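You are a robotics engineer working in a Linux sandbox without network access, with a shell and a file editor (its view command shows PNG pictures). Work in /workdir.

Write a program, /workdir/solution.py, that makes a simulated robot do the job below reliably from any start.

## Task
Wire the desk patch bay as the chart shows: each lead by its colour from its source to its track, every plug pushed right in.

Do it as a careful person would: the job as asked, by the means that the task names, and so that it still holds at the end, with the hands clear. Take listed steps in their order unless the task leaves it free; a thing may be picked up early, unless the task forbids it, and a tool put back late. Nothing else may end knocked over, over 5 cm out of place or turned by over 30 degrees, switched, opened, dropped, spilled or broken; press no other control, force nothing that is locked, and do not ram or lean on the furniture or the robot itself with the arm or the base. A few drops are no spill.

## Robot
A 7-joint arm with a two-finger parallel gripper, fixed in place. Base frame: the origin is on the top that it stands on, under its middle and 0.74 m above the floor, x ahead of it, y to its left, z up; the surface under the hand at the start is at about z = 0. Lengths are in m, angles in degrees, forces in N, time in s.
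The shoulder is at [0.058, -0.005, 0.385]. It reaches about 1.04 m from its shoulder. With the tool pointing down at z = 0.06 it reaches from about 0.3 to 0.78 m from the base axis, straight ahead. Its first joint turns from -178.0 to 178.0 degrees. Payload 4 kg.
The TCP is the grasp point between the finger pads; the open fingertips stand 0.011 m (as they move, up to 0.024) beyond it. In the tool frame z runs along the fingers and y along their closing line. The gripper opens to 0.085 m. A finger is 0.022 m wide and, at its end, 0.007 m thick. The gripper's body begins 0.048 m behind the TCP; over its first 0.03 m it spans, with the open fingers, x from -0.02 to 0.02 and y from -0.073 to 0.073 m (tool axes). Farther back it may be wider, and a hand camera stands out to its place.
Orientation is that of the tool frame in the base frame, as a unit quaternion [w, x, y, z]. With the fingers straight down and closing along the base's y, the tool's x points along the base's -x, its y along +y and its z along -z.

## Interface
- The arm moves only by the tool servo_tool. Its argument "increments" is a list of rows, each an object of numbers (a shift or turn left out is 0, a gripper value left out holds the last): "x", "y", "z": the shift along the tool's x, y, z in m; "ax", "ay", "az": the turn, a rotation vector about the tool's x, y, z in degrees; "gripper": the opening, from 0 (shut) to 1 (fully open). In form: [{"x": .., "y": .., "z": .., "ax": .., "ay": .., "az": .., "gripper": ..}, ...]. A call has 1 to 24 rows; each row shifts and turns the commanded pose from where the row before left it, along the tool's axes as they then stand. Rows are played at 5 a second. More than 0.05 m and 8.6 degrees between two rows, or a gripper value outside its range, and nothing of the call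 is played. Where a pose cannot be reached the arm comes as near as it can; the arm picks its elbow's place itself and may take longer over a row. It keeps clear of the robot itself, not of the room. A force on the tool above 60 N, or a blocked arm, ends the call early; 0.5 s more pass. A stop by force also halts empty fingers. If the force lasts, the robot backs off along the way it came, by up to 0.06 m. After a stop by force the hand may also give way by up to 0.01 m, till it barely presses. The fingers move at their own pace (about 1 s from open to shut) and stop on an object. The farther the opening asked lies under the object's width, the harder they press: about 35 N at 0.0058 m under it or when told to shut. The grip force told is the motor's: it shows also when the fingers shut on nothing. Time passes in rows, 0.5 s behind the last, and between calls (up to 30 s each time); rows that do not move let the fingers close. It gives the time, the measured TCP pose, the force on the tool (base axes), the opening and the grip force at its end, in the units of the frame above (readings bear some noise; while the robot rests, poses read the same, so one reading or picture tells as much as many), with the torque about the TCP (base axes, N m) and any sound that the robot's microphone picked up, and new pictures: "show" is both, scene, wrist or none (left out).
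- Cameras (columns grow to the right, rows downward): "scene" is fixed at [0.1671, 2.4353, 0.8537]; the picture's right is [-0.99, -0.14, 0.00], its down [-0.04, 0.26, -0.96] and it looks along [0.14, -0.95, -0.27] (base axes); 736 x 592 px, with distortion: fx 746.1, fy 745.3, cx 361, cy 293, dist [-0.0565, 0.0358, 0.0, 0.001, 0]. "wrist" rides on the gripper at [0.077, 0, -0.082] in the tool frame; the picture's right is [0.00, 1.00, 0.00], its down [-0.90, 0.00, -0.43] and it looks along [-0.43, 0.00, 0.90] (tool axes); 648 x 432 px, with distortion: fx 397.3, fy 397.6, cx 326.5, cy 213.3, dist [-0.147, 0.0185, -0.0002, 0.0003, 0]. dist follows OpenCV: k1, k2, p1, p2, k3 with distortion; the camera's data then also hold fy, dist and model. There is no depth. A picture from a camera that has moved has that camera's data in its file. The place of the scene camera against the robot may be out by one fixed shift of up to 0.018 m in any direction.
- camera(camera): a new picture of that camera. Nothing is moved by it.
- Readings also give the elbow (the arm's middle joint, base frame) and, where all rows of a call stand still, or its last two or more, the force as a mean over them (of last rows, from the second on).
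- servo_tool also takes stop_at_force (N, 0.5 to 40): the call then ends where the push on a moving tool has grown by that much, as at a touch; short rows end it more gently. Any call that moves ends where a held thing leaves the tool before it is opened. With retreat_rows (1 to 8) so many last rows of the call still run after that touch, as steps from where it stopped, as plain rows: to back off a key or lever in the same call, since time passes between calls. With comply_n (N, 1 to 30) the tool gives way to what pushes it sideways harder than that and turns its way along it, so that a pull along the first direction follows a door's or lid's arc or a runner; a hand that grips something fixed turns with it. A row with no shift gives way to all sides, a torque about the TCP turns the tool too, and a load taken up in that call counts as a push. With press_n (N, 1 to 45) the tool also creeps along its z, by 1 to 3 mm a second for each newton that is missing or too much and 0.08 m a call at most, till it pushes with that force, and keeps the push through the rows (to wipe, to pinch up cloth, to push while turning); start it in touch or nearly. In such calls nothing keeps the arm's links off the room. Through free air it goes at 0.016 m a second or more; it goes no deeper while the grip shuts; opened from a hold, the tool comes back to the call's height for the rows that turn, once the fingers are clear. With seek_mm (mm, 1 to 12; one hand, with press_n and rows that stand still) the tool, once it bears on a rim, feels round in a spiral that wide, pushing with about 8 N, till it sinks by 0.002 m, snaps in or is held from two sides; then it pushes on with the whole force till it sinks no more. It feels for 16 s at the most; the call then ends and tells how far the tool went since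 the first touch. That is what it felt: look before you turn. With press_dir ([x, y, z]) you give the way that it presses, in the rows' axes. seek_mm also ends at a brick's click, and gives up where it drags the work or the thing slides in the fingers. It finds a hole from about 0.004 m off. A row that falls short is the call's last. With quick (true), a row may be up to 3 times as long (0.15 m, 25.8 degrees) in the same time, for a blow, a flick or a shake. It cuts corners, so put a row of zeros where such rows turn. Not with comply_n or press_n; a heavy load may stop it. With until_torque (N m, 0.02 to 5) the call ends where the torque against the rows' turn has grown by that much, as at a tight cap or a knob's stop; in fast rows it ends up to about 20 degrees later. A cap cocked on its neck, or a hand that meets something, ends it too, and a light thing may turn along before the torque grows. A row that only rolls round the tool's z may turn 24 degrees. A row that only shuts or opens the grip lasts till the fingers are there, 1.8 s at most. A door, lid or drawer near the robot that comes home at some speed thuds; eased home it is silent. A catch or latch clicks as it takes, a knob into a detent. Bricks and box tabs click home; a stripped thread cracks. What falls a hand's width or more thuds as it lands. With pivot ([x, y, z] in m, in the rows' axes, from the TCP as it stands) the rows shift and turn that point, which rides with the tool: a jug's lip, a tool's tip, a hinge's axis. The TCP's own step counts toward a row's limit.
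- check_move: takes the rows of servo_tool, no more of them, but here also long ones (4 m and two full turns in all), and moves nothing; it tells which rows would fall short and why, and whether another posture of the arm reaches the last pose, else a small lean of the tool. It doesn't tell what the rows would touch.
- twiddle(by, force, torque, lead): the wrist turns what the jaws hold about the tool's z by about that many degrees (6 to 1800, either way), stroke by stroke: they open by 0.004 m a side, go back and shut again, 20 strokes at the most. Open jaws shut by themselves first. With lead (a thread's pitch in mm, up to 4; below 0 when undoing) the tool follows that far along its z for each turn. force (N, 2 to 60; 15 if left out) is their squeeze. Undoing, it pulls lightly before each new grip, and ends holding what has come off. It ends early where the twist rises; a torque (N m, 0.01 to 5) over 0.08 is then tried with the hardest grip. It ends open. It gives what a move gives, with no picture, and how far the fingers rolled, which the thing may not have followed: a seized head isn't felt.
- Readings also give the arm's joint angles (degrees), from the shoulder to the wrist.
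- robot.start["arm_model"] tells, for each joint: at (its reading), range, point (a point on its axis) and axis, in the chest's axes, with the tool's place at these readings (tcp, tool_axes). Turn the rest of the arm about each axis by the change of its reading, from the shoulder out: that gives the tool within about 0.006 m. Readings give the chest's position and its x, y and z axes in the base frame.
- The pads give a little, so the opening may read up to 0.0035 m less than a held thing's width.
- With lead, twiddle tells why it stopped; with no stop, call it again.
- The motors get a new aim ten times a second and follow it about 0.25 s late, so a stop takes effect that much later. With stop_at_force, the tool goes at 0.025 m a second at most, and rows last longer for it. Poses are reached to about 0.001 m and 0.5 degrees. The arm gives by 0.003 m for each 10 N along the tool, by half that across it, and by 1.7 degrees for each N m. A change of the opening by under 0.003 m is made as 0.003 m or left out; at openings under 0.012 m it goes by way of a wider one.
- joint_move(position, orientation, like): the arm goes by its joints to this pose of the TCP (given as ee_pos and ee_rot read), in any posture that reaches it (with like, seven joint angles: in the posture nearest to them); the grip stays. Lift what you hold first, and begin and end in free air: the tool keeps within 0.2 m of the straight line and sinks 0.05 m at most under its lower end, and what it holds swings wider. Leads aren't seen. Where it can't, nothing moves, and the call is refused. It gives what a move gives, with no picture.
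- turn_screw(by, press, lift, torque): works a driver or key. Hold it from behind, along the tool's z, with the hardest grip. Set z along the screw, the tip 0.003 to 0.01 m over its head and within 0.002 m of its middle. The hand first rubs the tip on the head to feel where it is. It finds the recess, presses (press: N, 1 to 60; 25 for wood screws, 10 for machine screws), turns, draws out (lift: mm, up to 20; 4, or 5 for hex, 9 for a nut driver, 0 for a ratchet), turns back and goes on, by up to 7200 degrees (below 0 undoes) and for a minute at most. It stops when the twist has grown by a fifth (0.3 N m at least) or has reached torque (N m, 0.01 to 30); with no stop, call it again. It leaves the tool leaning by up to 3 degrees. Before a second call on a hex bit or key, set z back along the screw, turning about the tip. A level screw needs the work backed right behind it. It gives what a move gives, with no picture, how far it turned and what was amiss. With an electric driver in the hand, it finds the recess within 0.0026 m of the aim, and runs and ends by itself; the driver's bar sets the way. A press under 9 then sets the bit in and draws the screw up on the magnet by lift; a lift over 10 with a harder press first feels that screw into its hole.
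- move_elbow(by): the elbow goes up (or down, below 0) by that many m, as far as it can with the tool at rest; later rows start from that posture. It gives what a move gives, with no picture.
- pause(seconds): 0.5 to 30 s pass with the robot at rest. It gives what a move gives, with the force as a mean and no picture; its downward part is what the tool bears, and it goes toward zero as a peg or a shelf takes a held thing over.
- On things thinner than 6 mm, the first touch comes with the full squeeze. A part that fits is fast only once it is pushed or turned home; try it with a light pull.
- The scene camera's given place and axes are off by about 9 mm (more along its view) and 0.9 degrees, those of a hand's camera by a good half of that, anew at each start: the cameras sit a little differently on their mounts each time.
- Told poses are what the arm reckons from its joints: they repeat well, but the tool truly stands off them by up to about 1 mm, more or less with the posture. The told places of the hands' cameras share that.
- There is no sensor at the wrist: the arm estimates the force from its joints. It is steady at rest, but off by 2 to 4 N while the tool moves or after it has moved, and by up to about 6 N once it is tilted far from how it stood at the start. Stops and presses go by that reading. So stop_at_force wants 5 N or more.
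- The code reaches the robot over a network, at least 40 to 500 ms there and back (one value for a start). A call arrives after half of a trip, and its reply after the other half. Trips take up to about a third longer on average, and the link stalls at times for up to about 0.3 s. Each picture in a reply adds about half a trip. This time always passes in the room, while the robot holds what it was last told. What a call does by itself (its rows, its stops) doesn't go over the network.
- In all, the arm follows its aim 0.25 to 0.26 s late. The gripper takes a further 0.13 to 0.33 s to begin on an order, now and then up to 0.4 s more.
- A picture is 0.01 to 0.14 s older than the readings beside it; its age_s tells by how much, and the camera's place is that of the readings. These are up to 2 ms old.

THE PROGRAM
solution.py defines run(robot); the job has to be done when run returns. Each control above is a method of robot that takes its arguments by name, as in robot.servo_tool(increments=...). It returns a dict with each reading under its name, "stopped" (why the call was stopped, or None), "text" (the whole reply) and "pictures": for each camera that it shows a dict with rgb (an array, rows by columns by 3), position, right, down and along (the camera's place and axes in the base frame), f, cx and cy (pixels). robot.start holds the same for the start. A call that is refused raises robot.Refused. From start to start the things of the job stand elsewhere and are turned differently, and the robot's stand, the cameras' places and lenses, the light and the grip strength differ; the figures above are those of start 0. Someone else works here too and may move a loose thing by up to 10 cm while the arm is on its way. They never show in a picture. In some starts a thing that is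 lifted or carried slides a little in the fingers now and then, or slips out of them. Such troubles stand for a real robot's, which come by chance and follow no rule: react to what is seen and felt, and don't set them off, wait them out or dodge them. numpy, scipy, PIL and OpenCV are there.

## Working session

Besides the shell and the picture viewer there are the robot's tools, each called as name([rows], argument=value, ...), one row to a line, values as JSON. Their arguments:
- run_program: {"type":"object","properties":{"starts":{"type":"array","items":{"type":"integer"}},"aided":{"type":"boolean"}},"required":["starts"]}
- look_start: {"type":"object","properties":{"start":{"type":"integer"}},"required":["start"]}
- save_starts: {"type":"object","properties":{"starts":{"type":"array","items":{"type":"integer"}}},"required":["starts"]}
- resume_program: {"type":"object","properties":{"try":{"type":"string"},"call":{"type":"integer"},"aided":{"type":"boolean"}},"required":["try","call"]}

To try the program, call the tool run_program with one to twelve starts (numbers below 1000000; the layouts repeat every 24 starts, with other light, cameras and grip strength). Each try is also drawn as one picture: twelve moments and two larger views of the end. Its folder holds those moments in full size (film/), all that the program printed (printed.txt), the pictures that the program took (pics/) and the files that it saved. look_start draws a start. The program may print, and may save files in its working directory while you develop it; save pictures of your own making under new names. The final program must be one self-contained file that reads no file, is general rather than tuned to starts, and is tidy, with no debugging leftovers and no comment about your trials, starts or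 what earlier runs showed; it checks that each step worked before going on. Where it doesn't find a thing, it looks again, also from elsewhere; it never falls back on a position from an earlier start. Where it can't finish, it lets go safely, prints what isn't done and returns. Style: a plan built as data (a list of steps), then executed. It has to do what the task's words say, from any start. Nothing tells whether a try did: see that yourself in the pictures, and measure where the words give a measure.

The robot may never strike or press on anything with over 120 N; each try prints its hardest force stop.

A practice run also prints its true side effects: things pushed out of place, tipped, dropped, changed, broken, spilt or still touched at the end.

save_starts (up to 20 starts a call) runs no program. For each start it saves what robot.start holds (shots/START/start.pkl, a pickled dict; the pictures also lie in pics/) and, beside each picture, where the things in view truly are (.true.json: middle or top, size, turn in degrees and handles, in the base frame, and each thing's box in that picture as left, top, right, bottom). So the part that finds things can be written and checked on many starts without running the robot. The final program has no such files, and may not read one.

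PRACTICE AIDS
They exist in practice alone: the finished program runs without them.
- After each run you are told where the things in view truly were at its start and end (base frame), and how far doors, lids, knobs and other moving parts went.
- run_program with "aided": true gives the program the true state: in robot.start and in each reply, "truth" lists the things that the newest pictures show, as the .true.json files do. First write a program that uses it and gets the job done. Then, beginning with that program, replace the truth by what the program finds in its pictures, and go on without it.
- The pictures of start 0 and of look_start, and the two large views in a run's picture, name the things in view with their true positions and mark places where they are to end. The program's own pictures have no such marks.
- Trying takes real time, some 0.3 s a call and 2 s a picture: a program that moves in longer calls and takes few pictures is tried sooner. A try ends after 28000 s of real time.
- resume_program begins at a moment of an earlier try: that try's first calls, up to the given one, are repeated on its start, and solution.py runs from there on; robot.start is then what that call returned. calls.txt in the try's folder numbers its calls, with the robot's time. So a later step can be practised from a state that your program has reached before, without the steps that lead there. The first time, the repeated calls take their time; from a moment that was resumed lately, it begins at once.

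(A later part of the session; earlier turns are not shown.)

run_program(starts=[61,62,63,64,65,66], aided=false)

```text
start 61: the program ran to its end; ended at 2817 s after 1492 calls; force stops 1, the hardest at 60 N; side effects: deskbay white lead is still touched; picture: runs/053_start61/film.png
truly, at the start (base frame, m): red patch lead middle [0.454, 0.717, 0.004]; red plug middle [0.336, 0.714, 0.007], turned -80.0 degrees; red plug middle [0.345, 0.678, 0.006], turned -81.0 degrees; yellow patch lead middle [0.28, 0.19, 0.006]; yellow plug middle [0.178, 0.249, 0.006], turned -94.0 degrees; yellow plug middle [0.174, 0.204, 0.006], turned -94.0 degrees; green patch lead middle [0.417, 0.759, 0.005]; green plug middle [0.318, 0.822, 0.006], turned -113.0 degrees; green plug middle [0.305, 0.79, 0.007], turned -116.0 degrees; blue patch lead middle [0.286, 0.028, 0.003]; blue plug middle [0.174, -0.009, 0.006], turned -61.0 degrees; blue plug middle [0.195, -0.048, 0.006], turned -61.0 degrees; white patch lead middle [0.333, 0.144, 0.003]; white plug middle [0.221, 0.105, 0.006], turned -59.0 degrees; white plug middle [0.244, 0.066, 0.006], turned -59.0 degrees; orange patch lead middle [0.297, 0.586, 0.003]
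truly, at the end (base frame, m): red patch lead middle [0.281, 0.467, 0.154]; red plug middle [0.278, 0.404, 0.052], turned 46.0 degrees; red plug middle [0.342, 0.5, 0.052], turned 134.0 degrees; yellow patch lead middle [0.311, 0.51, 0.13]; yellow plug middle [0.278, 0.5, 0.052], turned -134.0 degrees; yellow plug middle [0.342, 0.452, 0.052], turned 50.0 degrees; green patch lead middle [0.346, 0.334, 0.109]; green plug middle [0.342, 0.404, 0.052], turned -14.0 degrees; green plug middle [0.278, 0.308, 0.052], turned -121.0 degrees; blue patch lead middle [0.237, 0.337, 0.065]; blue plug middle [0.138, 0.214, 0.007], turned -39.0 degrees; blue plug middle [0.342, 0.356, 0.052], turned 122.0 degrees; white patch lead middle [0.337, 0.26, 0.161]; white plug middle [0.278, 0.26, 0.053], turned 11.0 degrees; white plug middle [0.342, 0.308, 0.053], turned 130.0 degrees; orange patch lead middle [0.34, 0.35, 0.116]
ket
Setback: put in the first blue plug: no loose blue plug was found
Setback: put in the first blue plug: no loose blue plug was found
Setback: put in the first blue plug: no loose blue plug was found
Setback: put in the first blue plug: a move was stopped: stopped in row 11: the arm was blocked (arm near the robot's body); the commanded pose is now the measured one
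Setback: put in the second orange plug: a move was stopped: stopped in row 2: the arm was blocked (arm near the robot's body); the commanded pose is now the measured one
Setback: put in the first blue plug: a move was stopped: stopped in row 7: the arm was blocked; the commanded pose is now the measured one
Setback: put in the second blue plug: a move was stopped: stopped in row 5: the arm was blocked; the commanded pose is now the measured one
Setback: put in the second blue plug: a move was stopped: stopped in row 5: the arm was blocked; the commanded pose is now the measured one
Setback: put in the second blue plug: a move was stopped: stopped in row 5: the arm was blocked; the commanded pose is now the measured one
Setback: put in the second blue plug: a move was stopped: stopped in row 5: the arm was blocked; the commanded pose is now the measured one
Setback: put in the second blue plug: a move was stopped: stopped in row 5: the arm was blocked; the commanded pose is now the measured one
Setback: put in the second blue plug: a move was stopped: stopped in row 5: the arm was blocked; the commanded pose is now the measured one
Setback: put in the second blue plug: a move was stopped: stopped in row 4: the arm was blocked; the commanded pose is now the measured one
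Setback: put in the second blue plug: a move was stopped: stopped in row 4: the arm was blocked; the commanded pose is now the measured one
Setback: put in the second blue plug: a move was stopped: stopped in row 5: the arm was blocked; the commanded pose is now the measured one
Setback: put in the second blue plug: a move was stopped: stopped in row 5: the arm was blocked; the commanded pose is now the measured one
Setback: put in the second blue plug: a move was stopped: stopped in row 5: the arm was blocked; the commanded pose is now the measured one
Setback: put in the second blue plug: a move was stopped: stopped in row 5: the arm was blocked; the commanded pose is now the measured one
Not done: put in the second blue plug: a move was stopped: stopped in row 5: the arm was blocked; the commanded pose is now the measured one

start 62: the program ran to its end; ended at 2738 s after 1361 calls; force stops 0; side effects: none; picture: runs/053_start62/film.png
truly, at the start (base frame, m): red patch lead middle [0.7, 0.382, 0.005]; red plug middle [0.6, 0.436, 0.006], turned -117.0 degrees; red plug middle [0.58, 0.396, 0.006], turned -117.0 degrees; yellow patch lead middle [0.384, 0.06, 0.003]; yellow plug middle [0.324, 0.158, 0.006], turned -110.0 degrees; yellow plug middle [0.309, 0.115, 0.006], turned -110.0 degrees; green patch lead middle [0.77, 0.426, 0.003]; green plug middle [0.727, 0.536, 0.006], turned -148.0 degrees; green plug middle [0.689, 0.512, 0.006], turned -148.0 degrees; blue patch lead middle [0.374, -0.291, 0.003]; blue plug middle [0.262, -0.255, 0.006], turned -119.0 degrees; white patch lead middle [0.297, -0.018, 0.003]; white plug middle [0.24, 0.085, 0.006], turned -140.0 degrees; white plug middle [0.205, 0.056, 0.006], turned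 -140.0 degrees; orange patch lead middle [0.805, 0.235, 0.003]; orange plug middle [0.737, 0.331, 0.006], turned -133.0 degrees
truly, at the end (base frame, m): red patch lead middle [0.591, 0.209, 0.086]; red plug middle [0.553, 0.16, 0.052], turned -10.0 degrees; red plug middle [0.666, 0.183, 0.052], turned 68.0 degrees; yellow patch lead middle [0.657, 0.205, 0.091]; yellow plug middle [0.621, 0.228, 0.052], turned 87.0 degrees; yellow plug middle [0.632, 0.149, 0.052], turned 19.0 degrees; green patch lead middle [0.525, 0.147, 0.14]; green plug middle [0.485, 0.092, 0.052], turned 1.0 degrees; green plug middle [0.598, 0.115, 0.052], turned 104.0 degrees; blue patch lead middle [0.566, 0.167, 0.083]; blue plug middle [0.587, 0.194, 0.052], turned -134.0 degrees; blue plug middle [0.564, 0.081, 0.052], turned 29.0 degrees; white patch lead middle [0.489, 0.103, 0.136]; white plug middle [0.451, 0.058, 0.052], turned -24.0 degrees; white plug middle [0.53, 0.047, 0.052], turned 92.0 degrees; orange patch lead middle [0.512, 0.089, 0.095]

start 63: the program ran to its end; ended at 5043 s after 2232 calls; force stops 1, the hardest at 65 N; side effects: none; picture: runs/053_start63/film.png
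truly, at the start (base frame, m): red patch lead middle [0.404, 0.722, 0.003]; red plug middle [0.294, 0.765, 0.006], turned -100.0 degrees; red plug middle [0.286, 0.721, 0.006], turned -100.0 degrees; yellow patch lead middle [0.301, 0.242, 0.004]; yellow plug middle [0.182, 0.231, 0.006], turned -62.0 degrees; green patch lead middle [0.331, 0.803, 0.003]; green plug middle [0.223, 0.851, 0.006], turned -103.0 degrees; green plug middle [0.214, 0.807, 0.006], turned -103.0 degrees; blue patch lead middle [0.294, 0.016, 0.003]; white patch lead middle [0.412, 0.164, 0.003]; white plug middle [0.308, 0.108, 0.006], turned -72.0 degrees; orange patch lead middle [0.274, 0.626, 0.003]; orange plug middle [0.184, 0.666, 0.006], turned -127.0 degrees; orange plug middle [0.157, 0.63, 0.006], turned -127.0 degrees
truly, at the end (base frame, m): red patch lead middle [0.279, 0.525, 0.103]; red plug middle [0.278, 0.454, 0.052], turned 43.0 degrees; red plug middle [0.342, 0.55, 0.052], turned 140.0 degrees; yellow patch lead middle [0.318, 0.538, 0.162]; yellow plug middle [0.278, 0.55, 0.052], turned -133.0 degrees; yellow plug middle [0.342, 0.502, 0.052], turned 63.0 degrees; green patch lead middle [0.341, 0.384, 0.13]; green plug middle [0.278, 0.358, 0.052], turned 46.0 degrees; green plug middle [0.342, 0.454, 0.052], turned 134.0 degrees; blue patch lead middle [0.279, 0.467, 0.09]; blue plug middle [0.278, 0.502, 0.052], turned -110.0 degrees; blue plug middle [0.342, 0.406, 0.052], turned 75.0 degrees; white patch lead middle [0.332, 0.305, 0.164]; white plug middle [0.278, 0.31, 0.052], turned 67.0 degrees; white plug middle [0.342, 0.357, 0.07], turned 139.0 degrees; orange patch lead middle [0.258, 0.325, 0.089]
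the measured one
Setback: put in the first orange plug: a move was stopped: stopped in row 1: the arm was blocked (arm near the robot's body); the commanded pose is now the measured one
Setback: put in the first orange plug: a move was stopped: stopped in row 1: the arm was blocked (arm near the robot's body); the commanded pose is now the measured one
Setback: put in the first orange plug: a move was stopped: stopped in row 2: the arm was blocked (arm near the robot's body); the commanded pose is now the measured one
Setback: put in the second white plug: a move was stopped: stopped in row 5: the arm was blocked (arm near the robot's body); the commanded pose is now the measured one
Setback: put in the second white plug: a move was stopped: stopped in row 9: the arm was blocked (arm near the robot's body); the commanded pose is now the measured one
Setback: put in the second white plug: there is no way to the white lead's second socket
Setback: put in the first orange plug: a move was stopped: stopped in row 6: the arm was blocked; the commanded pose is now the measured one
Setback: put in the second orange plug: a move was stopped: stopped in row 5: the arm was blocked; the commanded pose is now the measured one
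Setback: put in the second orange plug: the second orange plug can't be gripped
Setback: put in the second orange plug: the fingers shut to 3.9 mm
Setback: put in the second orange plug: a move was stopped: stopped in row 5: the arm was blocked (arm near the robot's body); the commanded pose is now the measured one
Setback: put in the second orange plug: the orange lead is not where it was
Setback: put in the second orange plug: the orange lead is not where it was
Setback: put in the second orange plug: the orange lead is not where it was
Setback: put in the second orange plug: the fingers shut to 3.9 mm
Setback: put in the second orange plug: the fingers shut to 3.2 mm
Setback: put in the second orange plug: a move was stopped: stopped in row 6: the arm was blocked (arm near the robot's body); the commanded pose is now the measured one
Setback: put in the second orange plug: the orange lead is not where it was
Setback: put in the second orange plug: a move was stopped: stopped in row 7: the arm was blocked (arm near the robot's body); the commanded pose is now the measured one
Not done: put in the second orange plug: a move was stopped: stopped in row 7: the arm was blocked (arm near the robot's body); the commanded pose is now the measured one

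start 64: the program ran to its end; ended at 2721 s after 1252 calls; force stops 0; side effects: none; picture: runs/053_start64/film.png
truly, at the start (base frame, m): red patch lead middle [0.706, 0.356, 0.003]; red plug middle [0.638, 0.453, 0.006], turned -134.0 degrees; red plug middle [0.607, 0.421, 0.006], turned -134.0 degrees; yellow patch lead middle [0.421, -0.033, 0.003]; yellow plug middle [0.343, 0.059, 0.006], turned -122.0 degrees; yellow plug middle [0.32, 0.02, 0.006], turned -122.0 degrees; green patch lead middle [0.821, 0.503, 0.003]; green plug middle [0.714, 0.555, 0.006], turned -105.0 degrees; green plug middle [0.703, 0.512, 0.006], turned -105.0 degrees; blue patch lead middle [0.361, -0.32, 0.003]; blue plug middle [0.291, -0.225, 0.006], turned -134.0 degrees; blue plug middle [0.264, -0.255, 0.006], turned -134.0 degrees; orange patch lead middle [0.783, 0.258, 0.003]; orange plug middle [0.672, 0.298, 0.006], turned -100.0 degrees; orange plug middle [0.667, 0.264, 0.006], turned -103.0 degrees
truly, at the end (base frame, m): red patch lead middle [0.61, 0.204, 0.153]; red plug middle [0.553, 0.16, 0.052], turned -10.0 degrees; red plug middle [0.666, 0.183, 0.052], turned 74.0 degrees; yellow patch lead middle [0.66, 0.164, 0.091]; yellow plug middle [0.621, 0.228, 0.052], turned -176.0 degrees; yellow plug middle [0.632, 0.149, 0.052], turned 7.0 degrees; green patch lead middle [0.525, 0.155, 0.106]; green plug middle [0.485, 0.092, 0.052], turned -9.0 degrees; green plug middle [0.598, 0.115, 0.052], turned 84.0 degrees; blue patch lead middle [0.559, 0.155, 0.092]; blue plug middle [0.587, 0.194, 0.052], turned 144.0 degrees; blue plug middle [0.564, 0.081, 0.052], turned 32.0 degrees; white patch lead middle [0.49, 0.101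, 0.136]; white plug middle [0.451, 0.058, 0.052], turned -29.0 degrees; white plug middle [0.53, 0.047, 0.052], turned 91.0 degrees; orange patch lead middle [0.503, 0.078, 0.158]

start 65: the program ran to its end; ended at 3139 s after 1350 calls; force stops 0; side effects: none; picture: runs/053_start65/film.png
truly, at the start (base frame, m): red patch lead middle [0.721, 0.262, 0.003]; red plug middle [0.623, 0.322, 0.006], turned -133.0 degrees; yellow patch lead middle [0.325, -0.11, 0.003]; yellow plug middle [0.315, 0.007, 0.006], turned -161.0 degrees; yellow plug middle [0.271, -0.004, 0.006], turned -164.0 degrees; green patch lead middle [0.82, 0.23, 0.003]; green plug middle [0.817, 0.348, 0.006], turned -167.0 degrees; green plug middle [0.773, 0.338, 0.006], turned -167.0 degrees; white patch lead middle [0.334, -0.171, 0.005]; orange patch lead middle [0.706, 0.218, 0.009]; orange plug middle [0.591, 0.243, 0.007], turned 71.0 degrees; orange plug middle [0.602, 0.204, 0.008], turned 106.0 degrees
truly, at the end (base frame, m): red patch lead middle [0.532, 0.135, 0.152]; red plug middle [0.482, 0.089, 0.052], turned -1.0 degrees; red plug middle [0.595, 0.111, 0.052], turned 86.0 degrees; yellow patch lead middle [0.603, 0.141, 0.127]; yellow plug middle [0.55, 0.157, 0.052], turned -179.0 degrees; yellow plug middle [0.561, 0.078, 0.052], turned 9.0 degrees; green patch lead middle [0.474, 0.018, 0.14]; green plug middle [0.414, 0.021, 0.052], turned 2.0 degrees; green plug middle [0.528, 0.044, 0.052], turned 93.0 degrees; blue patch lead middle [0.472, 0.074, 0.128]; blue plug middle [0.516, 0.123, 0.052], turned -89.0 degrees; blue plug middle [0.494, 0.01, 0.052], turned 29.0 degrees; white patch lead middle [0.422, -0.024, 0.164];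 white plug middle [0.38, -0.013, 0.052], turned 59.0 degrees; white plug middle [0.46, -0.024, 0.052], turned -155.0 degrees; orange patch lead middle [0.477, 0.005, 0.141]
Setback: put in the first blue plug: there is no way to the blue lead's first socket
Setback: put in the first orange plug: the fingers shut to 0.0 mm
Setback: put in the second white plug: the fingers came down on something

start 66: the program ran to its end; ended at 2505 s after 1354 calls; force stops 0; side effects: none; picture: runs/053_start66/film.png
truly, at the start (base frame, m): red patch lead middle [0.27, 0.066, 0.003]; red plug middle [0.175, 0.001, 0.006], turned -50.0 degrees; red plug middle [0.203, -0.034, 0.006], turned -50.0 degrees; yellow patch lead middle [0.551, -0.269, 0.003]; yellow plug middle [0.432, -0.281, 0.006], turned -64.0 degrees; yellow plug middle [0.451, -0.321, 0.006], turned -64.0 degrees; green patch lead middle [0.239, 0.376, 0.003]; green plug middle [0.186, 0.27, 0.006], turned -16.0 degrees; green plug middle [0.229, 0.258, 0.006], turned -16.0 degrees; blue patch lead middle [0.77, -0.362, 0.003]; blue plug middle [0.699, -0.458, 0.006], turned -11.0 degrees; blue plug middle [0.743, -0.467, 0.006], turned -11.0 degrees; white patch lead middle [0.823, -0.254, 0.003]; white plug middle [0.711, -0.289, 0.006], turned -61.0 degrees; white plug middle [0.732, -0.329, 0.006], turned -61.0 degrees; orange patch lead middle [0.439, 0.16, 0.003]
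truly, at the end (base frame, m): red patch lead middle [0.427, -0.017, 0.089]; red plug middle [0.476, -0.083, 0.052], turned -87.0 degrees; red plug middle [0.454, 0.03, 0.052], turned 17.0 degrees; yellow patch lead middle [0.44, -0.065, 0.12]; yellow plug middle [0.488, -0.004, 0.052], turned 87.0 degrees; yellow plug middle [0.409, -0.015, 0.052], turned -151.0 degrees; green patch lead middle [0.518, -0.124, 0.086]; green plug middle [0.522, -0.038, 0.052], turned 109.0 degrees; green plug middle [0.544, -0.151, 0.052], turned -14.0 degrees; blue patch lead middle [0.475, -0.11, 0.107]; blue plug middle [0.556, -0.072, 0.052], turned 98.0 degrees; blue plug middle [0.443, -0.049, 0.052], turned -160.0 degrees; white patch lead middle [0.624, -0.119, 0.114]; white plug middle [0.59, -0.106, 0.052], turned 163.0 degrees; white plug middle [0.579, -0.185, 0.052], turned -1.0 degrees; orange patch lead middle [0.566, -0.168, 0.089]
Setback: put in the second white plug: the fingers came down on something
```

```bash
cd /workdir && for s in 61 63; do echo == $s; cat runs/053_start$s/printed.txt | cut -c1-200; ls runs/053_start$s; done
```

```text
== 61
Setback: put in the second yellow plug: the fingers came down on something
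Setback: put in the second yellow plug: a move was stopped: stopped in row 7: the arm was blocked (arm near the robot's body); the commanded pose is now the measured one
Setback: put in the second yellow plug: the fingers came down on something
Setback: put in the first blue plug: there is no way to the blue lead's first socket
Setback: put in the first blue plug: no loose blue plug was found
Setback: put in the first blue plug: no loose blue plug was found
Setback: put in the first blue plug: no loose blue plug was found
Setback: put in the first blue plug: a move was stopped: stopped in row 11: the arm was blocked (arm near the robot's body); the commanded pose is now the measured one
Setback: put in the second orange plug: a move was stopped: stopped in row 2: the arm was blocked (arm near the robot's body); the commanded pose is now the measured one
Setback: put in the first blue plug: a move was stopped: stopped in row 7: the arm was blocked; the commanded pose is now the measured one
Setback: put in the second blue plug: a move was stopped: stopped in row 5: the arm was blocked; the commanded pose is now the measured one
Setback: put in the second blue plug: a move was stopped: stopped in row 5: the arm was blocked; the commanded pose is now the measured one
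Setback: put in the second blue plug: a move was stopped: stopped in row 5: the arm was blocked; the commanded pose is now the measured one
Setback: put in the second blue plug: a move was stopped: stopped in row 5: the arm was blocked; the commanded pose is now the measured one
Setback: put in the second blue plug: a move was stopped: stopped in row 5: the arm was blocked; the commanded pose is now the measured one
Setback: put in the second blue plug: a move was stopped: stopped in row 5: the arm was blocked; the commanded pose is now the measured one
Setback: put in the second blue plug: a move was stopped: stopped in row 4: the arm was blocked; the commanded pose is now the measured one
Setback: put in the second blue plug: a move was stopped: stopped in row 4: the arm was blocked; the commanded pose is now the measured one
Setback: put in the second blue plug: a move was stopped: stopped in row 5: the arm was blocked; the commanded pose is now the measured one
Setback: put in the second blue plug: a move was stopped: stopped in row 5: the arm was blocked; the commanded pose is now the measured one
Setback: put in the second blue plug: a move was stopped: stopped in row 5: the arm was blocked; the commanded pose is now the measured one
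Setback: put in the second blue plug: a move was stopped: stopped in row 5: the arm was blocked; the commanded pose is now the measured one
Not done: put in the second blue plug: a move was stopped: stopped in row 5: the arm was blocked; the commanded pose is now the measured one
calls.txt
film
film.png
pics
printed.txt
solution.py
== 63
Setback: find the patch bay: a move was stopped: stopped in row 2: the arm was blocked (arm near the robot's body); the commanded pose is now the measured one
Setback: find the patch bay: a move was stopped: stopped in row 2: the arm was blocked (arm near the robot's body); the commanded pose is now the measured one
Setback: put in the first yellow plug: a move was stopped: stopped in row 2: the arm was blocked (arm near the robot's body); the commanded pose is now the measured one
Setback: put in the first red plug: a move was stopped: stopped in row 7: the arm was blocked (arm near the robot's body); the commanded pose is now the measured one
Setback: put in the first orange plug: a move was stopped: stopped in row 10: the arm was blocked (arm near the robot's body); the commanded pose is now the measured one
Setback: put in the first orange plug: a move was stopped: stopped in row 8: the arm was blocked (arm near the robot's body); the commanded pose is now the measured one
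Setback: put in the first orange plug: a move was stopped: stopped in row 1: the arm was blocked (arm near the robot's body); the commanded pose is now the measured one
Setback: put in the first orange plug: a move was stopped: stopped in row 1: the arm was blocked (arm near the robot's body); the commanded pose is now the measured one
Setback: put in the first orange plug: a move was stopped: stopped in row 2: the arm was blocked (arm near the robot's body); the commanded pose is now the measured one
Setback: put in the second white plug: a move was stopped: stopped in row 5: the arm was blocked (arm near the robot's body); the commanded pose is now the measured one
Setback: put in the second white plug: a move was stopped: stopped in row 9: the arm was blocked (arm near the robot's body); the commanded pose is now the measured one
Setback: put in the second white plug: there is no way to the white lead's second socket
Setback: put in the first orange plug: a move was stopped: stopped in row 6: the arm was blocked; the commanded pose is now the measured one
Setback: put in the second orange plug: a move was stopped: stopped in row 5: the arm was blocked; the commanded pose is now the measured one
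Setback: put in the second orange plug: the second orange plug can't be gripped
Setback: put in the second orange plug: the fingers shut to 3.9 mm
Setback: put in the second orange plug: a move was stopped: stopped in row 5: the arm was blocked (arm near the robot's body); the commanded pose is now the measured one
Setback: put in the second orange plug: the orange lead is not where it was
Setback: put in the second orange plug: the orange lead is not where it was
Setback: put in the second orange plug: the orange lead is not where it was
Setback: put in the second orange plug: the fingers shut to 3.9 mm
Setback: put in the second orange plug: the fingers shut to 3.2 mm
Setback: put in the second orange plug: a move was stopped: stopped in row 6: the arm was blocked (arm near the robot's body); the commanded pose is now the measured one
Setback: put in the second orange plug: the orange lead is not where it was
Setback: put in the second orange plug: a move was stopped: stopped in row 7: the arm was blocked (arm near the robot's body); the commanded pose is now the measured one
Not done: put in the second orange plug: a move was stopped: stopped in row 7: the arm was blocked (arm near the robot's body); the commanded pose is now the measured one
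calls.txt
film
film.png
pics
printed.txt
solution.py
```

View /workdir/runs/053_start61/film.png

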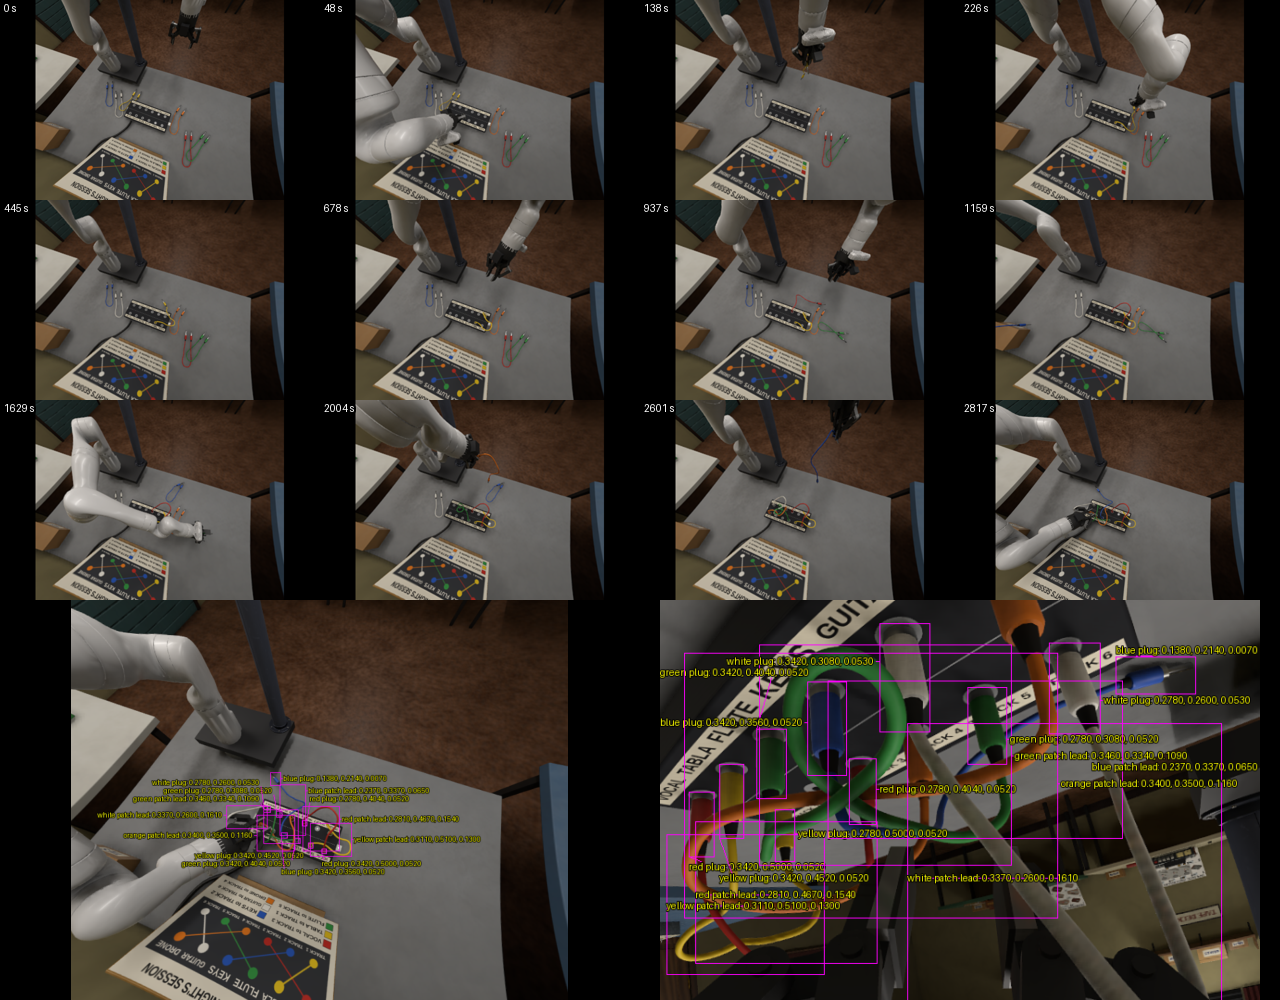

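View /workdir/runs/053_start63/film.png

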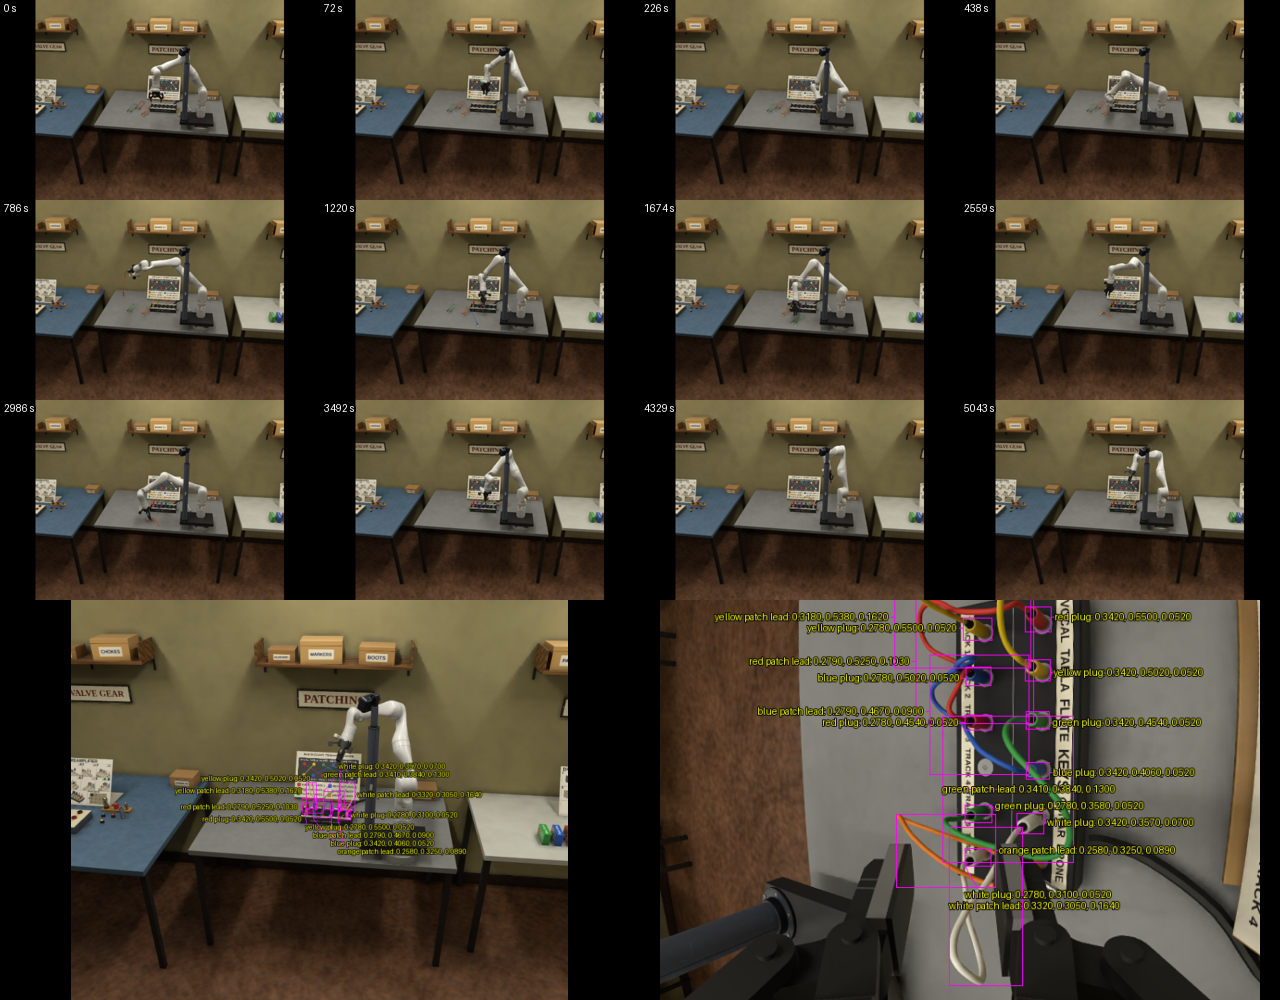

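```bash
cd /workdir && wc -l src/* && grep -n -i -E "mast|post\b|pole" src/*.py | head -50 && cat src/b_arm.py
```

```text
   219 src/a_geom.py
   310 src/b_arm.py
   136 src/c_bay.py
    58 src/d_chart.py
   324 src/e_sight.py
   245 src/g_room.py
   481 src/h_plan.py
   619 src/i_job.py
  2392 total
src/b_arm.py:9:# The robot's own mast, and what lies behind it, from the foot of its chest.
src/b_arm.py:10:MAST = (-0.4, 0.0, 0.0), (-0.055, 0.188, 1.0)
src/b_arm.py:58:        self.mast = Box(*MAST, Pose(flat(start["chest position"]), np.eye(3)))
src/b_arm.py:135:        """Joint angles by pose, elbow swivel and wrist flip; the reach to spare; the room to the mast."""
src/b_arm.py:162:        room = (self.mast.distance(links) - 0.055 - 0.04 * ramp(links[..., 2], 0.68, 0.74)).min(0)

# ---------------------------------------------------------------- the robot

FULL_GAP = 0.085
PAD_HALF = 0.011
PAD_END = 0.025
# Degrees that the wrist's joints should keep from their ends.
COMFORT = 10.0
# The robot's own mast, and what lies behind it, from the foot of its chest.
MAST = (-0.4, 0.0, 0.0), (-0.055, 0.188, 1.0)


class Halted(Exception):
    """A step did not work; it may be tried again."""


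def hand_boxes(gap):
    """The hand's shape in the tool frame at an opening, the two pads first."""
    g = gap / 2
    end = PAD_END - 0.057 * (1 - np.sqrt(1 - ((g - 0.006) / 0.057) ** 2))
    back = end - PAD_END
    sides = [((-PAD_HALF, g, end - 0.037), (PAD_HALF, g + 0.007, end)),
             ((-0.009, g + 0.007, end - 0.04), (0.009, g + 0.013, end - 0.006)),
             ((-0.015, g, back - 0.036), (0.015, g + 0.031, back - 0.013)),
             ((-0.019, g, -0.078), (0.019, 0.062 + g / 4, back - 0.036))]
    boxes = [Box(np.multiply(low, (1, s, 1)), np.multiply(high, (1, s, 1)))
             for low, high in sides for s in (1, -1)]
    camera = Pose((0.08, 0, -0.092), turn((0, 1, 0), -25.5))
    return boxes + [Box((-0.019, -0.043, -0.1), (0.019, 0.043, -0.048)),
                    Box((-0.056, -0.018, -0.121), (-0.03, 0.018, -0.082)),
                    Box((-0.016, -0.022, -0.021), (0.016, 0.022, 0.019), camera),
                    Box((-0.06, -0.008, -0.005), (0, 0.008, 0.005), camera),
                    Box((0.03, -0.05, -0.166), (0.079, 0.05, -0.141)),
                    Box((-0.038, -0.026, -0.26), (0.038, 0.026, -0.1)),
                    Box((-0.026, -0.038, -0.26), (0.026, 0.038, -0.1)),
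                    Box((-0.046, -0.046, -0.355), (0.046, 0.046, -0.26))]


class Joints:
    """A close model of the arm: a ball joint, an elbow and another ball joint."""

    SWIVELS = np.arange(-60.0, 61.0, 10.0)

    def __init__(self, start):
        model = start["arm_model"]
        points = np.array(model["point"]) + start["chest position"]
        tcp = np.array(model["tcp"]) + start["chest position"]
        self.shoulder = np.append(points[0, :2], points[1, 2])
        self.upper, self.lower, self.hand = (
            np.linalg.norm(a - b) for a, b in
            ((points[3], points[1]), (points[5], points[3]), (tcp, points[5])))
        self.low, self.high = np.array(model["range"], float).T
        self.at, self.axes, self.points = np.array(model["at"], float), unit(model["axis"]), points
        self.tool = Pose(tcp, np.transpose(model["tool_axes"]))
        self.twists = np.zeros((7, 4, 4))
        self.twists[:, :3, :3] = np.cross(np.eye(3), self.axes[:, None])
        self.twists[:, :3, 3] = np.cross(points, self.axes)
        self.mast = Box(*MAST, Pose(flat(start["chest position"]), np.eye(3)))

    def slack(self, q):
        return np.minimum(q - self.low, self.high - q)

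    def line(self, first, last, step):
        """Postures from one to another, at most step degrees apart."""
        count = int(np.abs(last - first).max() // step) + 2
        return np.clip(np.linspace(first, last, count), self.low + 1, self.high - 1)

    def ways(self, first, last, aside):
        """Yields lists of postures that lead from one to another; the wrist bends over in the arm's plane.

        The later ones turn the arm to the bearing aside before the wrist moves.
        """
        halfways = [([], first + (last - first) * ([share] * 4 + [0.5] * 3)) for share in (0.5, 1.0, 0.0)]
        for more in (0, 25, -25):
            arm = [aside + more, 20, 0, 80]
            halfways.append(([np.append(arm, first[4:])], np.append(arm, (first[4:] + last[4:]) / 2)))
        for before, halfway in halfways:
            if first[5] * last[5] < 0:
                straight = halfway * [1, 1, 0, 1, 0, 0, 1]
                yield [*before, *(straight + np.eye(7)[5] * 25 * np.sign(q[5]) for q in (first, last)), last]
            else:
                yield [*before, halfway, last]

    def chain(self, q):
        """At these joint angles: the tool's pose, the elbow's place, and how each joint moves them."""
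        turns = np.radians(q - self.at)[:, None, None]
        links = np.eye(4) + np.sin(turns) * self.twists + (1 - np.cos(turns)) * (self.twists @ self.twists)
        links = np.array(list(itertools.accumulate(links, np.matmul)))
        p, R = links[:, :3, 3], links[:, :3, :3]
        tool = Pose(p[-1], R[-1]) @ self.tool
        ways, points = (R @ self.axes[..., None])[..., 0], (R @ self.points[..., None])[..., 0] + p
        spins = R @ self.twists[:, :3, :3] @ R.transpose(0, 2, 1)
        moves = spins @ np.stack([tool.p - points, points[3] - points], -1)
        return tool, points[3], np.hstack([moves[..., 0] / self.hand, ways]).T, moves[:, 2, 1] * (np.arange(7) < 3)

    def step(self, q, pose, urge=0.0):
        """Joint angles nearer to a pose, clear of their ends, and by urge with a higher elbow."""
        tool, _, effect, lift = self.chain(q)
        miss = np.append((pose.p - tool.p) / self.hand, cv2.Rodrigues(pose.R @ tool.R.T)[0])
        inverse = np.linalg.solve(effect @ effect.T + 1e-3 * np.eye(6), effect).T
        ends = np.sign((self.low + self.high) / 2 - q) * np.maximum(30 - self.slack(q), 0)
        drift = ends * (0.1 + urge / 2) + lift * urge * 120
        return q + np.degrees(inverse @ miss) + drift - inverse @ (effect @ drift), np.linalg.norm(miss)

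    def relaxed(self, q):
        """The posture with the elbow raised if it has sunk to one side, and by how much."""
        pose, elbow, *_ = self.chain(q)
        better = q
        for _ in range(15):
            better = self.step(better, pose, 1.0)[0]
        gain = self.chain(better)[1][2] - elbow[2]
        return (better, gain) if gain > 0.015 else (q, 0.0)

    def leg(self, q, poses):
        """How many steps of a path may be made before the posture is seen to again."""
        motion = np.cumsum([a.angle_to(b) + 150 * np.linalg.norm(a.p - b.p)
                            for a, b in zip(poses, poses[1:])])
        return int(np.clip(np.sum(motion < min(self.slack(q)[[4, 6]].min() + 20, 110)), 3, 24))

    def track(self, q, path):
        """How many degrees the wrist has to spare as the joints follow a path from a posture; 0 if they can't."""
        poses, spare = along_path(path, 0.03, 7), 180.0
        while len(poses) > 1:
            q = self.relaxed(q)[0]
            count = self.leg(q, poses)
            for pose in poses[1:count + 1]:
                q, miss = self.step(self.step(q, pose)[0], pose)
                if miss > 0.04 or self.slack(q).min() < 3 or q[3] < 19:
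                    return 0.0
                spare = min(spare, *self.slack(q)[[4, 6]])
            poses = poses[count:]
        return spare

    def solve(self, p, R):
        """Joint angles by pose, elbow swivel and wrist flip; the reach to spare; the room to the mast."""
        span = p - self.hand * R[:, :, 2] - self.shoulder
        length = np.linalg.norm(span, axis=1)
        spare = self.upper + self.lower - length
        line = unit(span)
        length = np.clip(length, self.upper - self.lower + 1e-3, self.upper + self.lower - 1e-4)
        ahead = (self.upper ** 2 - self.lower ** 2 + length ** 2) / (2 * length)
        above = unit(UP - line * line[:, 2:])
        swivel = np.radians(self.SWIVELS)[None, :, None]
        aside = above[:, None] * np.cos(swivel) + np.cross(line, above)[:, None] * np.sin(swivel)
        elbow = (line * ahead[:, None])[:, None] + aside * np.sqrt(
            self.upper ** 2 - ahead ** 2)[:, None, None]
        upper, lower = unit(elbow), unit((line * length[:, None])[:, None] - elbow)
        hinge = unit(np.cross(upper, lower))
        lean = np.where(np.sum(flat(upper) * np.cross(hinge, UP), -1) < 0, -1.0, 1.0)
        q1 = bearing(upper * lean[..., None])
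        q2 = lean * between(upper, UP)
        pivot = heading(q1 + 90)
        q3 = np.degrees(np.arctan2(np.sum(np.cross(hinge, pivot) * upper, -1),
                                   np.sum(hinge * pivot, -1)))
        forearm = np.stack([np.cross(hinge, lower), hinge, lower], -2)
        wrist = forearm @ (R * [-1.0, -1.0, 1.0])[:, None]
        q5 = -np.degrees(np.arctan2(wrist[..., 1, 2], wrist[..., 0, 2]))
        q6 = np.degrees(np.arccos(np.clip(wrist[..., 2, 2], -1, 1)))
        q7 = -np.degrees(np.arctan2(wrist[..., 2, 1], -wrist[..., 2, 0]))
        arm = [q1, q2, q3, between(upper, lower)]
        links = self.shoulder + elbow + np.multiply.outer((0.0, 0.1, 0.2, 0.3), lower)
        room = (self.mast.distance(links) - 0.055 - 0.04 * ramp(links[..., 2], 0.68, 0.74)).min(0)
        return np.stack([np.stack(arm + [q5, q6, q7], -1),
                         np.stack(arm + [wrap(q5 + 180), -q6, wrap(q7 + 180)], -1)], 2), spare, room

    def ease(self, p, R):
        """How comfortably each pose is reached, in degrees to spare; below zero it is not."""
        q, spare, room = self.solve(p, R)
        slack = np.minimum(self.slack(q)[..., 0, [1, 3, 5]].min(-1), 3 + 1000 * room)
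        slack = (slack - np.maximum(np.abs(self.SWIVELS) - 30, 0) / 3).max(1)
        return np.min([slack - 3, (spare - 0.012) * 1000, self.forward(q) - 6], 0)

    def forward(self, q):
        """By pose: how far the upper arm leans toward the hand. Past upright the shoulder winds up."""
        return q[:, len(self.SWIVELS) // 2, 0, 1]

    def costs(self, p, R):
        """The joint angles and their cost, by pose, swivel and flip; 100 or more is out of reach."""
        q, spare, room = self.solve(p, R)
        slack = self.slack(q)
        stretch = (np.maximum(1 - spare / 0.06, 0) ** 2 + np.maximum(1.5 - self.forward(q) / 12, 0) ** 2
                   + 100.0 * ((spare < 0.012) | (self.forward(q) < 3)))
        return q, (np.sum(np.maximum(1 - slack / [40, 20, 40, 15, 60, 20, 60], 0) ** 2, -1)
                   + ((self.SWIVELS / 60) ** 2 + stretch[:, None] + 1.5 * ramp(room, 0.03, 0.0)
                      + 100.0 * (room < 0))[..., None]
                   + np.maximum(1 - np.abs(q[..., 5]) / 20, 0) ** 2 + 100.0 * (slack.min(-1) < 3))

    def strain(self, p, R, flipped=None):
        """By pose: the cost of its best posture, with a little more for a flip of the wrist."""
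        cost = self.costs(p, R)[1].min(1)
        if flipped is not None:
            cost[:, int(not flipped)] += 1.0
        return cost.min(1)

    def postures(self, path, margin):
        """Yields postures at a path's first pose, the elbow well up, from which the joints can follow it."""
        q, cost = (part[0] for part in self.costs(*stacked(path[:1])))
        cost = cost + [0.0, 1.0] + (self.SWIVELS[:, None] / 15) ** 2
        for flip in np.argsort(cost.min(0)):
            best = cost[:, flip].argmin()
            if cost[best, flip] < 100 and self.track(q[best, flip], path) > margin:
                yield q[best, flip]

    def manage(self, path, margin=0.0):
        return next(self.postures(path, margin), None) is not None

    def bent_over(self, pose):
        """Two poses at the same place: with the wrist straight, and with it bent the other way."""
        straight = pose.R[:, 2]
        for _ in range(5):
            q = self.solve(pose.p[None], axes(straight, pose.R[:, 0])[None])[0][0, len(self.SWIVELS) // 2, 0]
            straight = unit(straight + self.chain(q * (np.arange(7) < 5))[0].R[:, 2])
        axis, degrees = np.cross(pose.R[:, 2], straight), between(pose.R[:, 2], straight)
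        return [Pose(pose.p, turn(axis, degrees + more) @ pose.R) for more in (0, 20)]


class Arm:
    """Moves the tool by poses in the base frame, and takes the hand camera's pictures."""

    def __init__(self, robot):
        self.robot, self.time = robot, robot.start["time_s"]
        self.note(robot.start)
        self.joints = Joints(robot.start)
        self.lens = Lens(robot.start["pictures"]["wrist"], self.pose)

    def note(self, reply):
        w, x, y, z = reply["ee_rot"]
        self.pose = Pose(reply["ee_pos"], Rotation.from_quat([x, y, z, w]).as_matrix())
        self.gap = reply["finger_gap"]
        self.force = np.array(reply["wrist_force"], float)
        self.angles = np.array(reply["joint angles"], float)
        return reply

    @staticmethod
    def rows(poses):
        rows = []
        for a, b in zip(poses, poses[1:]):
            step = a.inverse() @ b
            values = [*step.p, *Rotation.from_matrix(step.R).as_rotvec(degrees=True)]
            rows.append(dict(zip(("x", "y", "z", "ax", "ay", "az"), map(float, values))))
        return rows

    def servo(self, rows, **options):
        reply = self.robot.servo_tool(increments=rows, **options)
        self.time = reply["time_s"]
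        return self.note(reply)

    def play(self, rows):
        stopped = self.servo(rows)["stopped"]
        if stopped:
            raise Halted(f"a move was stopped: {stopped}")

    def follow(self, path, step=0.04, angle=8.0):
        """Goes through the poses with the elbow kept up; False if the arm falls short of them."""
        poses = along_path([self.pose, *path], step, angle)
        far, misses = len(poses) > 8, 0
        while len(poses) > 1 and misses < 3:
            rise = self.joints.relaxed(self.angles)[1] if far else 0.0
            if rise:
                self.note(self.robot.move_elbow(by=float(rise)))
            count = self.joints.leg(self.angles, poses)
            leg = poses[:count + 1]
            self.play(self.rows(leg))
            apart = [np.linalg.norm(self.pose.p - pose.p) / 0.015 + self.pose.angle_to(pose) / 5 for pose in leg]
            if apart[-1] < 1.5:
                poses = poses[count:]
            else:
                misses += 1
                poses = along_path([self.pose, *poses[min(np.argmin(apart) + 1, len(poses) - 1):]], step, angle)
        return misses < 3

    def move(self, path, **options):
        if not self.follow(path, **options):
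            raise Halted("the arm fell short of its way")

    def shift(self, by, step=0.01, **options):
        """Shifts the commanded pose, which under load is not the measured one."""
        return self.servo(self.rows(along_path([self.pose, self.pose + by], step, 8))[:24], **options)

    def can_follow(self, path, margin=0.0):
        if self.joints.track(self.angles, [self.pose, *path]) <= margin:
            return False
        poses = along_path([self.pose, *path], 0.5, 90)
        while len(poses) > 25:
            detours = [a.angle_to(b) + 200 * np.linalg.norm(a.p - b.p) for a, b in zip(poses, poses[2:])]
            del poses[1 + int(np.argmin(detours))]
        return "robot's body" not in self.robot.check_move(increments=self.rows(poses))["text"]

    def swing(self, posture):
        """Leads the tool the way that it takes when each joint turns evenly to a posture."""
        joints = self.joints
        for stop in joints.line(self.angles, posture, 50)[1:]:
            way = [joints.chain(q)[0] for q in joints.line(self.angles, stop, 7)[1:]]
            rows = self.rows(along_path([self.pose, *way], 0.045, 8))
            for first in range(0, len(rows), 24):
                self.play(rows[first:first + 24])
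        return np.abs(self.angles - posture).max() < 45

    def open_to(self, gap):
        return self.servo([{"gripper": float(np.clip(gap / FULL_GAP, 0, 1))}])

    def look(self, wait=1):
        reply = self.servo([{"x": 0.0}] * wait, show="wrist")
        return View(self.lens, reply["pictures"]["wrist"], self.pose, self.gap)

    def aimed(self, eye, target, up):
        """The tool's pose that puts the camera at eye, on target, with up at the picture's top."""
        down, left, along = axes(np.subtract(target, eye), -np.asarray(up, float)).T
        return Pose(eye, np.column_stack([-left, down, along])) @ self.lens.mount.inverse()
```

```bash
cd /workdir && head -5 runs/053_start61/calls.txt | cut -c1-400; grep -n -i "block" runs/053_start6[13]/calls.txt | cut -c1-260 | head -50; grep -c "near the robot" runs/*/printed.txt | grep -v ":0"
```

```text
1 1.6 s servo_tool
2 1.8 s check_move
3 4.5 s servo_tool
4 7.2 s servo_tool
5 7.9 s servo_tool
runs/053_start61/printed.txt:3
runs/053_start63/printed.txt:15
```

save_starts(starts=[61,63,62,64,65,66])

```text
shots/61: start.pkl, pics/000_scene.true.json, pics/000_wrist.true.json
shots/63: start.pkl, pics/000_scene.true.json, pics/000_wrist.true.json
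shots/62: start.pkl, pics/000_scene.true.json, pics/000_wrist.true.json
shots/64: start.pkl, pics/000_scene.true.json, pics/000_wrist.true.json
shots/65: start.pkl, pics/000_scene.true.json, pics/000_wrist.true.json
shots/66: start.pkl, pics/000_scene.true.json, pics/000_wrist.true.json
```

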